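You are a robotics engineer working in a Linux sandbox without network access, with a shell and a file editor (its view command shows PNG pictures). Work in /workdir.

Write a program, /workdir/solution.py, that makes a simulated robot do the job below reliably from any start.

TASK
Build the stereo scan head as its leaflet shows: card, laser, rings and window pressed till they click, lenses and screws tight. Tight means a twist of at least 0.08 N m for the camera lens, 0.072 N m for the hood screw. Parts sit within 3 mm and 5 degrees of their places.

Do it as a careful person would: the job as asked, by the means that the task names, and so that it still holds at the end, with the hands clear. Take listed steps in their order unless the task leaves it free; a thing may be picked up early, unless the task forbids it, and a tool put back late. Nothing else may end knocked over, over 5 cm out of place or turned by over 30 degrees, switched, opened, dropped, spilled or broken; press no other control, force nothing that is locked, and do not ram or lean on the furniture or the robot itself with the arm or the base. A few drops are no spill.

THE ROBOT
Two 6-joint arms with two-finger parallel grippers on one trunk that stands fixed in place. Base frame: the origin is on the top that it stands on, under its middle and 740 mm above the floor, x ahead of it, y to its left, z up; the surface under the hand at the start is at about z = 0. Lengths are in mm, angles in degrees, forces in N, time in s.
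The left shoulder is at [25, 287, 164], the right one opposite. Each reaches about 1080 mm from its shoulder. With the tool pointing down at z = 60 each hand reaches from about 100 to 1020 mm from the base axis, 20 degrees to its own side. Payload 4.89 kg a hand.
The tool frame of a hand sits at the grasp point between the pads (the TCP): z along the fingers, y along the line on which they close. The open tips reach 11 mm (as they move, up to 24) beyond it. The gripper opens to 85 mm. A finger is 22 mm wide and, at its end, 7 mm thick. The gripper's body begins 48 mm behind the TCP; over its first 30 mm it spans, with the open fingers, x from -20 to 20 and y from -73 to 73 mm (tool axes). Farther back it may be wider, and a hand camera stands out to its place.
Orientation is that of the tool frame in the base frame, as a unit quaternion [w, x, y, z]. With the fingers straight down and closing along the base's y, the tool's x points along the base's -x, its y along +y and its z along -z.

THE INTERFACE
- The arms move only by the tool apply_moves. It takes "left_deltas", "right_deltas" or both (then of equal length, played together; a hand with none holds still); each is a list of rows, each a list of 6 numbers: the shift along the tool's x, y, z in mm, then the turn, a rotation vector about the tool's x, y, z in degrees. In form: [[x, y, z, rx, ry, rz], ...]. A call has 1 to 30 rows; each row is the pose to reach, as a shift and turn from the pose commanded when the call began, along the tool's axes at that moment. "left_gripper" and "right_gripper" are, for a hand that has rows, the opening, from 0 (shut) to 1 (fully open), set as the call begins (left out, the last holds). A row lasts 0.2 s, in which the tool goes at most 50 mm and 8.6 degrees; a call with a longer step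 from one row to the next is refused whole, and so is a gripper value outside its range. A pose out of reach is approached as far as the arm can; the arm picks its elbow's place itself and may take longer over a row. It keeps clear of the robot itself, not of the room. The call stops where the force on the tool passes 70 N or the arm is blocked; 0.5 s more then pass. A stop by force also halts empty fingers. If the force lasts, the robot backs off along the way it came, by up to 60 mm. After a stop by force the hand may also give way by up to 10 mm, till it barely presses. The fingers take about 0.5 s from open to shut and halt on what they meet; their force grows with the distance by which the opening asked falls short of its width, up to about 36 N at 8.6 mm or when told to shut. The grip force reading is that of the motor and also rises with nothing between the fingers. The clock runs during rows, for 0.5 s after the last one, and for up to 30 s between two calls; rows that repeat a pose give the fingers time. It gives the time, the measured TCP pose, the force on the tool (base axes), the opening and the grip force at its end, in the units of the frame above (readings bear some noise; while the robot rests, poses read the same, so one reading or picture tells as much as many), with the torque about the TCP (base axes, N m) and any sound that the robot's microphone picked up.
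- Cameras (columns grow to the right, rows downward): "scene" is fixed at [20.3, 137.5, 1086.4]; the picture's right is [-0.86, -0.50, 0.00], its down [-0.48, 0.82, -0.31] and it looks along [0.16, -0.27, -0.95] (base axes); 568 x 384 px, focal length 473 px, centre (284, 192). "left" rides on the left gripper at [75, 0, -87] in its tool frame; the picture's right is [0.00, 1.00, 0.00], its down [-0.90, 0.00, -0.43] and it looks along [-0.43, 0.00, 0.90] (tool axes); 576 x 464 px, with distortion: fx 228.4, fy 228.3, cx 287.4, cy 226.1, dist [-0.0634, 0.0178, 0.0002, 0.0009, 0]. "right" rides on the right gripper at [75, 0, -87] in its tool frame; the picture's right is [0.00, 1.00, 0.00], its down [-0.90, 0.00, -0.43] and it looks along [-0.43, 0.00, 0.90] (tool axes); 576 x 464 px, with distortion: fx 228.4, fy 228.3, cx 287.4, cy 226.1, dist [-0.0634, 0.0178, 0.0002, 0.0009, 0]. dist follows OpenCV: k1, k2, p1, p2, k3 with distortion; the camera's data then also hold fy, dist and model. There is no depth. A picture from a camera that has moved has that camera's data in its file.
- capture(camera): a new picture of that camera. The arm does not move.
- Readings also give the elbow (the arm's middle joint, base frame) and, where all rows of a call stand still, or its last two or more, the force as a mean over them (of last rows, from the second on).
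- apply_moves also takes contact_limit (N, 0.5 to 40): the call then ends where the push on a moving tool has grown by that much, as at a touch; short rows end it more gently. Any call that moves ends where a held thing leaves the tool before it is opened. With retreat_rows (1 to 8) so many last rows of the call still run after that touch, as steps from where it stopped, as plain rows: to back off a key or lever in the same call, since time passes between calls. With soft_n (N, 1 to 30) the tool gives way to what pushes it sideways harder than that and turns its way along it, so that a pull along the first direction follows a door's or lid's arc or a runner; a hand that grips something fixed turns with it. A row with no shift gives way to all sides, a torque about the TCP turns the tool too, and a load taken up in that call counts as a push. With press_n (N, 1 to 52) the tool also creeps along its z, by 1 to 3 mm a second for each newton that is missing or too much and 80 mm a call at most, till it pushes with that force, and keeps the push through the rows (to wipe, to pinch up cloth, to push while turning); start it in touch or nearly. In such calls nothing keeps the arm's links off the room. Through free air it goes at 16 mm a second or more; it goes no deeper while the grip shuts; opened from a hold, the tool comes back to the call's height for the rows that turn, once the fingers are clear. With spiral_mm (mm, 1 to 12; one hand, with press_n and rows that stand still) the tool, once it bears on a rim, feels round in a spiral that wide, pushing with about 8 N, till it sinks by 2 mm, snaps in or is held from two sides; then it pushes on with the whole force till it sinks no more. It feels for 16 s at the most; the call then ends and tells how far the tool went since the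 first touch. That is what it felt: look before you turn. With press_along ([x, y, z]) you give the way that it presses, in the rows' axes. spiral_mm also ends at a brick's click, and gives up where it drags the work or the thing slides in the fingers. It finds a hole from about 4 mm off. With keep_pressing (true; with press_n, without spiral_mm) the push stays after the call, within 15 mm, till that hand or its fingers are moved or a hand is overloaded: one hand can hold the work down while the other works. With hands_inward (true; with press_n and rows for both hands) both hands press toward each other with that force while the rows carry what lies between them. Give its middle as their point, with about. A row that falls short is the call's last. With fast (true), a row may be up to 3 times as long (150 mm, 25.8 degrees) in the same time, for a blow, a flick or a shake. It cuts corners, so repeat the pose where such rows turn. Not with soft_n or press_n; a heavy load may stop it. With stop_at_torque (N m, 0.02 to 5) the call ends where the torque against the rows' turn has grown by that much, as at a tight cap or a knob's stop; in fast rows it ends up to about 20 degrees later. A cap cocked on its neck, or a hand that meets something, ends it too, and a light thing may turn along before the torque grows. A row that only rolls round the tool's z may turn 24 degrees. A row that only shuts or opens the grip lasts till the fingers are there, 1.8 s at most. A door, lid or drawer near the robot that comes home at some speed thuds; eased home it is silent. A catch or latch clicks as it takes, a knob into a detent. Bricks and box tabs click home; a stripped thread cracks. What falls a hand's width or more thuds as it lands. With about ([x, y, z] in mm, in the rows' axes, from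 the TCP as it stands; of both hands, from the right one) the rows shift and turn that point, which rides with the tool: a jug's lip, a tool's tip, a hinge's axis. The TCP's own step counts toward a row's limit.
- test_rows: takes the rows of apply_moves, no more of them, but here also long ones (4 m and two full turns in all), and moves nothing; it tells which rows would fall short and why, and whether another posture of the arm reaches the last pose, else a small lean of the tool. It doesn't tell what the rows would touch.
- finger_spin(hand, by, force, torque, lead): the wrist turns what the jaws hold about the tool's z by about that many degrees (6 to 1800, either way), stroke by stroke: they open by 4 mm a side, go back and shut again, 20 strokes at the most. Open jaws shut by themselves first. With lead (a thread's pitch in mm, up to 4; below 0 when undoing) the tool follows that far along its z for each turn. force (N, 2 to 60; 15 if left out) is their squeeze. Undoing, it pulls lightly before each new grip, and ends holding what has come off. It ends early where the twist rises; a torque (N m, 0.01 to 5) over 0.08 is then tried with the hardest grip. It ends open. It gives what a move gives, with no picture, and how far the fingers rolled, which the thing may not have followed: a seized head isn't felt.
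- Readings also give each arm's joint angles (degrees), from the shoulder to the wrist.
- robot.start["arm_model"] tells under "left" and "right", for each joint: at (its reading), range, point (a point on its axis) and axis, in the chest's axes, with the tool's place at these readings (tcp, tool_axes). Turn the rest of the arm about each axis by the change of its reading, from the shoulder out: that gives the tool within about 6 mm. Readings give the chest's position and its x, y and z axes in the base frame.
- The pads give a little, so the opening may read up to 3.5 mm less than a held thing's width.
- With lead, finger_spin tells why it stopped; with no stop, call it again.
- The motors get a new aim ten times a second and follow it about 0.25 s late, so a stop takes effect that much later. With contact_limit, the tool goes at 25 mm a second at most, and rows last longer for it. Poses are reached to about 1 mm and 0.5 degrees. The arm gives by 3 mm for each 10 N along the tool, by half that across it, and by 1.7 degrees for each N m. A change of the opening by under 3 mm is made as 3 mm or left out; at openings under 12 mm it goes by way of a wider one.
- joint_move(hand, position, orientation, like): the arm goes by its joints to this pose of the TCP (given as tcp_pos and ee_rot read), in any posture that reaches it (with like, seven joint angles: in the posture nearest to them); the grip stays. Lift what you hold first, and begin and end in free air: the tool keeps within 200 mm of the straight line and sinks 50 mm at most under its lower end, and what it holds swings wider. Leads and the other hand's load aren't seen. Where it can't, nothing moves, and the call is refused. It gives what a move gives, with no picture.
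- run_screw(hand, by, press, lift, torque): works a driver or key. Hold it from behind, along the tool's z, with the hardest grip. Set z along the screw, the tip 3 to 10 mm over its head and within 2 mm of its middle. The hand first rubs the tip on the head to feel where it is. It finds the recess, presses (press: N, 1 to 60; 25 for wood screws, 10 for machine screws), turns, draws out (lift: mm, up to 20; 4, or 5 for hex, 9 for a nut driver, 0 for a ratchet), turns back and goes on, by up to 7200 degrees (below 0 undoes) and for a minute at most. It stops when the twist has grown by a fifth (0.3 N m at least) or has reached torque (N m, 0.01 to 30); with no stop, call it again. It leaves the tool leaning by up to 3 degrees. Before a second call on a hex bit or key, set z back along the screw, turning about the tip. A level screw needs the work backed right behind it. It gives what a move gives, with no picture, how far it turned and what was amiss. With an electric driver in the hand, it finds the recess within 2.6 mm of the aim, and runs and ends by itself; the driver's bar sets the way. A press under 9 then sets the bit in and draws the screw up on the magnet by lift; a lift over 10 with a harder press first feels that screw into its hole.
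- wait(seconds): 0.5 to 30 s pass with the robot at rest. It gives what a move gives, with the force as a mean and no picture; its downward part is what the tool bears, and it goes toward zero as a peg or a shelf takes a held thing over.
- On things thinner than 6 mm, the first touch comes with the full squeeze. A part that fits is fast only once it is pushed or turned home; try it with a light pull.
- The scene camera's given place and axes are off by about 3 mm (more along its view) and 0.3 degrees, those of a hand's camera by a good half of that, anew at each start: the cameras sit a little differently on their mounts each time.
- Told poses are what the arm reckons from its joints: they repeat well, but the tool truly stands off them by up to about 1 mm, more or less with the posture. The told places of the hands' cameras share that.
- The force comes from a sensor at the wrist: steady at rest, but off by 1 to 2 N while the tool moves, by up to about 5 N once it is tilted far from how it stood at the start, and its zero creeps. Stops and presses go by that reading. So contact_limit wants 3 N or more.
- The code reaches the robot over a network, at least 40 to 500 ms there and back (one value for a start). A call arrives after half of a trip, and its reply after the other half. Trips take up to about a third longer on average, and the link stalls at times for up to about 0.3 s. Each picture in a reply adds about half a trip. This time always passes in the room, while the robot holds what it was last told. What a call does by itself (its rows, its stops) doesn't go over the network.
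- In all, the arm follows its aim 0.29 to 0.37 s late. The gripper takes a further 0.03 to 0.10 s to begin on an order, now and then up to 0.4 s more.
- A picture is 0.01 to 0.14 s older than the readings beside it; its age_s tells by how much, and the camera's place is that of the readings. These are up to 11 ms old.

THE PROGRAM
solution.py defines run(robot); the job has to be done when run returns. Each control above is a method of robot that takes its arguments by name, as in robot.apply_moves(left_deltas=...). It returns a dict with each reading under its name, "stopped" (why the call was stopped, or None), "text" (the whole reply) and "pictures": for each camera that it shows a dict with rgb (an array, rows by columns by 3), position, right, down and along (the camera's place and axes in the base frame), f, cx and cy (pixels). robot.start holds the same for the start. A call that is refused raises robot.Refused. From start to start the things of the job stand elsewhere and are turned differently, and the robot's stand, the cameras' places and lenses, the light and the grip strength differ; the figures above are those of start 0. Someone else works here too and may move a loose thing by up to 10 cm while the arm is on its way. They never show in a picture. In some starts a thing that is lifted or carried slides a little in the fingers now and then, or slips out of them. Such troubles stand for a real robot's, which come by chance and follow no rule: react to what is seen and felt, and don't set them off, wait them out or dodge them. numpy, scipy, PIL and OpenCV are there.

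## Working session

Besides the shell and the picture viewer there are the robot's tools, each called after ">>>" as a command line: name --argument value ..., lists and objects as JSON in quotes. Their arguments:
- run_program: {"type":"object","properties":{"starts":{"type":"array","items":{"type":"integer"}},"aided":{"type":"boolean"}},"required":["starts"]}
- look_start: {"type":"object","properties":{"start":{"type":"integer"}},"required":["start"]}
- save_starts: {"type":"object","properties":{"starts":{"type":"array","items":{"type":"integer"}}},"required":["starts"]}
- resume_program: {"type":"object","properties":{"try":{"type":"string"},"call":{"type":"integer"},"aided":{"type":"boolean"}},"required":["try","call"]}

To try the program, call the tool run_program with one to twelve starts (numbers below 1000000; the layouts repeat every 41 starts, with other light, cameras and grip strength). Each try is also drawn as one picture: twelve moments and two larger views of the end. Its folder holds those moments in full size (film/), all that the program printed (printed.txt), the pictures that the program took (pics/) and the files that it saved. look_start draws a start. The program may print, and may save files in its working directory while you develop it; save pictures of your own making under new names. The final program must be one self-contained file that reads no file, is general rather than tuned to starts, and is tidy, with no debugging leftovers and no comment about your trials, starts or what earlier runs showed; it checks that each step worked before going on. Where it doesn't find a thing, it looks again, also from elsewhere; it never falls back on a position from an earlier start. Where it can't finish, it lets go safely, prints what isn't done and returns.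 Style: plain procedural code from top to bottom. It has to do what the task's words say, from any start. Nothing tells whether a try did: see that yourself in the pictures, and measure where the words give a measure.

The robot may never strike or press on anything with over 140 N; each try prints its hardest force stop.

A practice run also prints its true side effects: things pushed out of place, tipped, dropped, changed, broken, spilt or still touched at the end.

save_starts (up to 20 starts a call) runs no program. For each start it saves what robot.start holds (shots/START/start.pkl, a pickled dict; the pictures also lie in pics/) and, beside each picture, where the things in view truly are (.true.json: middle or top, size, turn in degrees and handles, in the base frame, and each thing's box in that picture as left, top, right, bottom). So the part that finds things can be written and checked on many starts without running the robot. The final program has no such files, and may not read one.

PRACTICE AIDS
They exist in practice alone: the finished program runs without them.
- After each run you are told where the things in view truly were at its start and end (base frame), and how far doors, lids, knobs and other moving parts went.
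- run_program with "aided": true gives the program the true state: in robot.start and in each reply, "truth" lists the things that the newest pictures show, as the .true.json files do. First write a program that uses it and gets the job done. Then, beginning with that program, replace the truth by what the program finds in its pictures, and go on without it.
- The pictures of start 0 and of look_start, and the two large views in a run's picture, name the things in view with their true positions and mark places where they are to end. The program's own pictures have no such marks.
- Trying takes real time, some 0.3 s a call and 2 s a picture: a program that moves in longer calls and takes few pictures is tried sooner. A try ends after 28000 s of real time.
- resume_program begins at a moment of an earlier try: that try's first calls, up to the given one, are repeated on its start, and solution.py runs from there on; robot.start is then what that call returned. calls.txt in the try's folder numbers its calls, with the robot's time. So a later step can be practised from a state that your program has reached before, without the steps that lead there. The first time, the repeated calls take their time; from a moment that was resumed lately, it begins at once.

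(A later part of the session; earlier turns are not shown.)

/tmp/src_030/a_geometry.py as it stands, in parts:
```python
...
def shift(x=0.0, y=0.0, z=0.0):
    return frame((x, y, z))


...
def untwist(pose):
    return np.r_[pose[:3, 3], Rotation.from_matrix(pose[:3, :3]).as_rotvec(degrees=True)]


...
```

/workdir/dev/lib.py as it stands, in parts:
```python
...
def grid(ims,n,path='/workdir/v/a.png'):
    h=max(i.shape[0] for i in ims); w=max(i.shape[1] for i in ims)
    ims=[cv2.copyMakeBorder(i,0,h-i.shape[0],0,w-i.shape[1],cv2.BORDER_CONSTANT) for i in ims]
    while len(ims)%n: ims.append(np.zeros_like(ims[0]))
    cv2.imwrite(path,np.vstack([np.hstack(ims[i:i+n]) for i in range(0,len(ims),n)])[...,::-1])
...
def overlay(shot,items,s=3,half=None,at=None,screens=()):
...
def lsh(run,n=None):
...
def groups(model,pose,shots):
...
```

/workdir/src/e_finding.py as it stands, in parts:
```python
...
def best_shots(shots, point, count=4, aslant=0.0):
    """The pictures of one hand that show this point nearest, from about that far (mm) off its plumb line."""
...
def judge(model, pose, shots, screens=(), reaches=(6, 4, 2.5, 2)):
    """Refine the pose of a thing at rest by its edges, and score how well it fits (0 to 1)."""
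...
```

```bash
cd /workdir && cat > /tmp/t2.py <<'E'
exec(open('/workdir/dev/p3.py').read().split("if __name__")[0])
def note(*a): pass
S=lsh('030_start0'); sv=[s for s in S if s['by']=='survey']; mount.update(S[-1]['mount'])
print([(s['n'],s['by'],s['hand']) for s in S if s['by']!='survey'],[untwist(mount[h]) for h in HANDS])
shots=[s for s in sv if s['tool'][2,2]<-0.95]
P=shift(544,219,0); V=best_shots(shots,P[:3,3],3); print(judge(MODELS['ring'],P,V), groups(MODELS['ring'],P,V))
grid([overlay(s,[(MODELS['ring'],P)],s=3,half=(70,70)) for s in V],3)
E
python3 /tmp/t2.py; grep -E "found|calib" runs/030_start0/log.txt
```

```text
[(61, 'calibrate', 'left'), (63, 'calibrate', 'left'), (65, 'calibrate', 'left'), (67, 'calibrate', 'left'), (71, 'calibrate', 'right'), (73, 'calibrate', 'right'), (75, 'calibrate', 'right'), (77, 'calibrate', 'right')] [array([-1.  ,  2.06, -0.14, -0.04,  0.07, -0.06]), array([0., 0., 0., 0., 0., 0.])]
{'pose': array([[  1.  ,   0.  ,   0.  , 545.07],
       [  0.  ,   1.  ,   0.  , 219.62],
       [  0.  ,   0.  ,   1.  ,   0.  ],
       [  0.  ,   0.  ,   0.  ,   1.  ]]), 'alike': np.float64(0.7954704294456273), 'share': 0.5974040877705923, 'score': np.float64(0.6893600555960915)} -5:dark0.99/9 -4:dark1.00/12 -2:dark1.00/5 -1:dark0.94/7 0:dark0.59/20 1:open0.66/12
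#61 snap left by calibrate
#63 snap left by calibrate
#65 snap left by calibrate
#67 snap left by calibrate
  > calibrated left chassis 0.95 [-1.    2.06 -0.14 -0.04  0.07 -0.06]
#71 snap right by calibrate
#73 snap right by calibrate
#75 snap right by calibrate
#77 snap right by calibrate
  > calibrated right chassis 0.92 [ 0.82  2.15 -4.48 -0.18  0.01  0.05]
```

View /workdir/v/a.png

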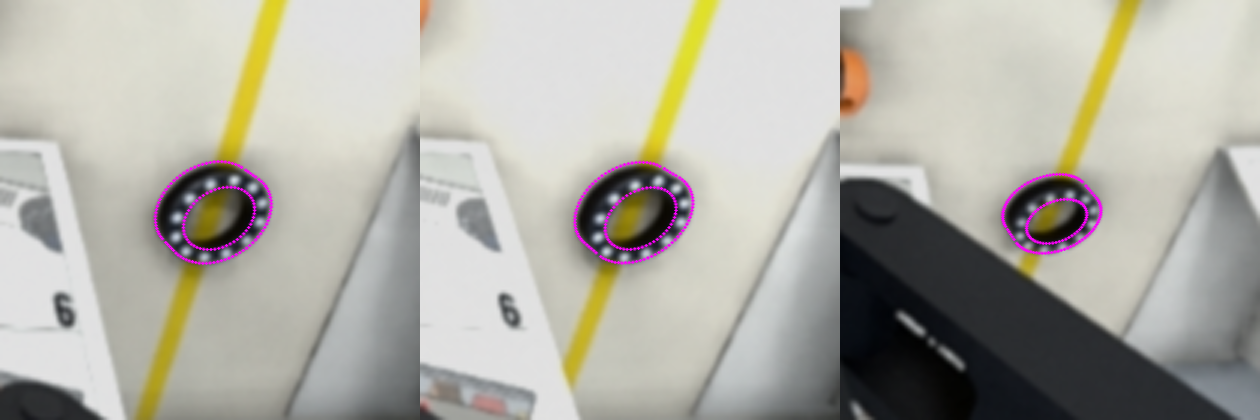

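```bash
cd /workdir && grep -h finger_spin runs/*/log.txt | grep -o "torque.: [0-9.]*\|fingers rolled.*" | paste - - | grep -i "stop" | sed 's/STOP.*//' | cut -c1-200 | sort | uniq -c | sort -rn | head -50; grep -h -o "stopped in row [0-9]* ([a-z]* hand): [^;]*" runs/*/log.txt | sed 's/.*hand): //; s/[0-9]\+/N/g' | sort | uniq -c; grep -h -o "heard: [a-z ,]*" runs/*/log.txt | sort | uniq -c
```

```text
      5 torque': 0.11	fingers rolled: 1.0 | strokes: 2 | stopped: the twist at the wrist rose to the torque asked for 
      3 torque': 0.15	fingers rolled: 0.0 | strokes: 0 | stopped: the jaws are shut, and hold nothing 
      2 torque': 0.125	fingers rolled: 19.0 | strokes: 2 | stopped: the twist at the wrist rose to the torque asked for 
      2 torque': 0.11	fingers rolled: 55.0 | strokes: 2 | stopped: the twist at the wrist rose to the torque asked for 
      2 torque': 0.11	fingers rolled: 18.0 | strokes: 2 | stopped: the twist at the wrist rose to the torque asked for 
      2 torque': 0.1	fingers rolled: 0.0 | strokes: 0 | stopped: the jaws are shut, and hold nothing 
      1 torque': 0.15	fingers rolled: 6.0 | strokes: 2 | stopped: the twist at the wrist rose to the torque asked for 
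      1 torque': 0.15	fingers rolled: 330.0 | strokes: 4 | stopped: the twist at the wrist rose to the torque asked for 
      1 torque': 0.125	fingers rolled: 9.0 | strokes: 2 | stopped: the twist at the wrist rose to the torque asked for 
      1 torque': 0.12	fingers rolled: 163.0 | strokes: 5 | stopped: the twist at the wrist rose to the torque asked for 
      1 torque': 0.12	fingers rolled: 122.0 | strokes: 5 | stopped: the twist at the wrist rose to the torque asked for 
      1 torque': 0.11	fingers rolled: 9.0 | strokes: 2 | stopped: the twist at the wrist rose to the torque asked for 
      1 torque': 0.11	fingers rolled: 49.0 | strokes: 2 | stopped: the twist at the wrist rose to the torque asked for 
      1 torque': 0.11	fingers rolled: 47.0 | strokes: 2 | stopped: the twist at the wrist rose to the torque asked for 
      1 torque': 0.11	fingers rolled: 15.0 | strokes: 2 | stopped: the twist at the wrist rose to the torque asked for 
      1 torque': 0.11	fingers rolled: 1.0 | strokes: 3 | stopped: it turns too hard, or the strokes slip, at about 0.01 N m 
      1 torque': 0.11	fingers rolled: 1.0 | strokes: 2 | stopped: it turns too hard, or the strokes slip, at about 0.01 N m 
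      1 torque': 0.1	fingers rolled: 201.0 | strokes: 6 | stopped: the twist at the wrist rose to the torque asked for 
      1 torque': 0.06	fingers rolled: 325.0 | strokes: 4 | stopped: the twist at the wrist rose to the torque asked for 
     10 it sank and bears again, or is held from two sides
   1478 the force on the tool changed by as much as was asked
     16 the force on the tool passed its limit at N N (the readings are from after the stop)
      2 the force on the tool passed its limit at N N (the readings are from after the stop) (hand on the other arm)
     14 the held thing left the tool
     29 the torque grew by the amount asked
      2 heard: snap
     23 heard: snap 
      1 heard: thud 
```

```bash
cd /workdir && grep -h -B1 -A3 "TRUE held" runs/030_start5/log.txt | grep -E "TRUE|> grasp" | head -40 | cut -c1-140; echo; grep -h "TRUE held" runs/02[89]*/log.txt runs/030*/log.txt | grep -v screw | awk '{k=$3; s=$0; sub(/.*\[/,"",s); sub(/\].*/,"",s); n=split(s,a," "); if (a[1]>1.6||a[1]<-1.6||a[3]>1.6||a[3]<-1.6) print}'
```

```text
  TRUE held card off in tool axes [ 0.3 -1.8  0.1] tilt 0 believed 0.2
  > grasp card [0.69 0.63 0.55 0.51 0.71 0.59 0.68] 56 [-4.04 -0.11  0.16 -0.01  0.32 -0.35]
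  TRUE held card off in tool axes [ 0.5 -2.3  0.2] tilt 0 believed 0.2
  > grasp card [0.25 0.18 0.18 0.23 0.22 0.19 0.2 ] 56 [-0.13 -0.04  0.   -0.    0.06 -0.13]
  TRUE held sink off in tool axes [ 0.5 -0.6  0.2] tilt 0 believed 0.3
  > grasp sink [0.74 0.62 0.19 0.22 0.19 0.27 0.54] 54 [-0.39  0.04 -0.04 -0.03 -1.34  0.05]
  TRUE held sink off in tool axes [ 0.8 -0.2  0.3] tilt 0 believed 0.2
  > grasp sink [0.6  0.35 0.09 0.2  0.13 0.21 0.27] 36 [-0.08 -0.01  0.14  0.   -0.62 -0.  ]
  TRUE held laser off in tool axes [1.6 0.5 1. ] tilt 90 believed 90.0
  > grasp laser [1.03 0.95 0.   0.74 0.28 0.74 0.28] 20 [-0.13  0.    0.71 -0.    0.64 -0.  ]
  TRUE held laser off in tool axes [0.3 0.1 0.8] tilt 44 believed 44.9
  > grasp laser [0.86 0.78 0.   0.4  0.17 0.55 0.18] 20 [ 0.09 -0.    1.06 -0.   -0.18  0.01]
  TRUE held laser off in tool axes [0.7 0.5 0.1] tilt 44 believed 44.9
  > grasp laser [0.67 0.57 0.08 0.49 0.31 0.31 0.2 ] 86 [-0.03  0.01  1.01 -0.   -0.75  0.  ]
  TRUE held laser off in tool axes [ 0.9 -0.   2.6] tilt 1 believed 0.2
  > grasp laser [0.53 0.49 0.56 0.45 0.12 0.31 0.34] 35 [-1.73  0.06  8.17 -0.06 -1.77 -0.  ]
  TRUE held module off in tool axes [ 1.  -0.2 -0.3] tilt 1 believed 0.2
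  > grasp module [0.72 0.72 0.22 0.35 0.12 0.38 0.57] 56 [-1.7   0.07  3.47 -0.05 -1.67  0.06]
  TRUE held module off in tool axes [ 0.7  0.2 -0.4] tilt 0 believed 0.3
  > grasp module [1.05 0.63 0.38 0.67 0.25 0.56 0.84] 56 [-0.17  0.21 -0.71 -0.07 -1.01  0.22]
  TRUE held module off in tool axes [1.2 0.3 0. ] tilt 0 believed 0.1
  > grasp module [0.92 0.59 0.43 0.84 0.12 0.38 0.81] 56 [-0.08  0.19 -0.41 -0.09 -0.96  0.17]
  TRUE held module off in tool axes [ 1.8  0.5 -0.1] tilt 0 believed 0.2
  > grasp module [0.95 0.65 0.46 0.86 0.   0.69 0.55] 56 [ 1.41 -0.16  0.13  0.09  0.16 -0.16]
  TRUE held hood off in tool axes [-0.7  0.1  0.2] tilt 0 believed 0.1
  > grasp hood [0.8  0.46 0.3  0.59 0.51 0.17 0.31] 276 [-0.24 -0.27  0.1  -0.2   0.06 -0.16]
  TRUE held hood off in tool axes [ 1.7 -0.   2.4] tilt 1 believed 0.1
  > grasp hood [0.55 0.73 0.49 0.54 0.42 0.14 0.22] 282 [ 1.35  0.26  2.48  0.11 -0.02  0.7 ]
  TRUE held hood off in tool axes [ 0.4 -0.4  0.5] tilt 0 believed 0.0
  > grasp hood [0.73 0.45 0.39 0.43 0.38 0.16 0.15] 269 [ 0.16  0.17 -0.71  0.18 -0.24  0.43]
  TRUE held hood off in tool axes [1.5 0.6 6.3] tilt 0 believed 0.3
  > grasp hood [0.47 0.49 0.45 0.43 0.32 0.19 0.23] 278 [ 0.06  0.09  2.41  0.05 -2.84  0.46]
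  TRUE held hood off in tool axes [ 1.5 -0.1  6.3] tilt 1 believed 0.3
  > grasp hood [0.38 0.52 0.48 0.41 0.36 0.15 0.34] 276 [ 0.33  0.08  1.95  0.07 -2.87  0.47]
  TRUE held screw off in tool axes [-0.  -0.2 -0.4] tilt 85 believed 83.2
  > grasp screw [0.08 0.   0.   0.   0.   0.   0.  ] 2 [ 0. -0.  0. -0. -0. -0.]
  TRUE held screw off in tool axes [ 0.2 -0.8 -0.7] tilt 47 believed 44.8
  > grasp screw [0.08 0.   0.   0.   0.   0.   0.  ] 2 [ 0.  0.  0. -0. -0.  0.]
  TRUE held screw off in tool axes [ 0.7 -0.7  0.1] tilt 47 believed 44.8
  > grasp screw [0.47 0.07 0.   0.51 0.17 0.3  0.27] 20 [ 4.25  0.   -0.87 -0.   -0.84 -0.01]

  TRUE held card off in tool axes [ 2.  -1.8 -0. ] tilt 0 believed 0.1
  TRUE held card off in tool axes [ 2.1 -3.   0.9] tilt 0 believed 0.3
  TRUE held sink off in tool axes [ 1.9 -0.3  0. ] tilt 1 believed 0.1
  TRUE held module off in tool axes [ 1.7 -0.8  0.1] tilt 0 believed 0.3
  TRUE held module off in tool axes [1.6 0.5 3.9] tilt 3 believed 0.1
  TRUE held card off in tool axes [ 1.5 -1.5  3.8] tilt 1 believed 0.3
  TRUE held sink off in tool axes [ 1.8 -0.6 -0.3] tilt 0 believed 0.3
  TRUE held module off in tool axes [ 0.  -0.4  4.2] tilt 0 believed 0.4
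  TRUE held laser off in tool axes [ 0.9 -0.   2.6] tilt 1 believed 0.2
  TRUE held module off in tool axes [ 1.8  0.5 -0.1] tilt 0 believed 0.2
  TRUE held hood off in tool axes [ 1.7 -0.   2.4] tilt 1 believed 0.1
  TRUE held hood off in tool axes [1.5 0.6 6.3] tilt 0 believed 0.3
  TRUE held hood off in tool axes [ 1.5 -0.1  6.3] tilt 1 believed 0.3
  TRUE held laser off in tool axes [ 1.7  0.2 -0.2] tilt 70 believed 69.9
  TRUE held laser off in tool axes [0.3 0.9 2.2] tilt 1 believed 0.1
```

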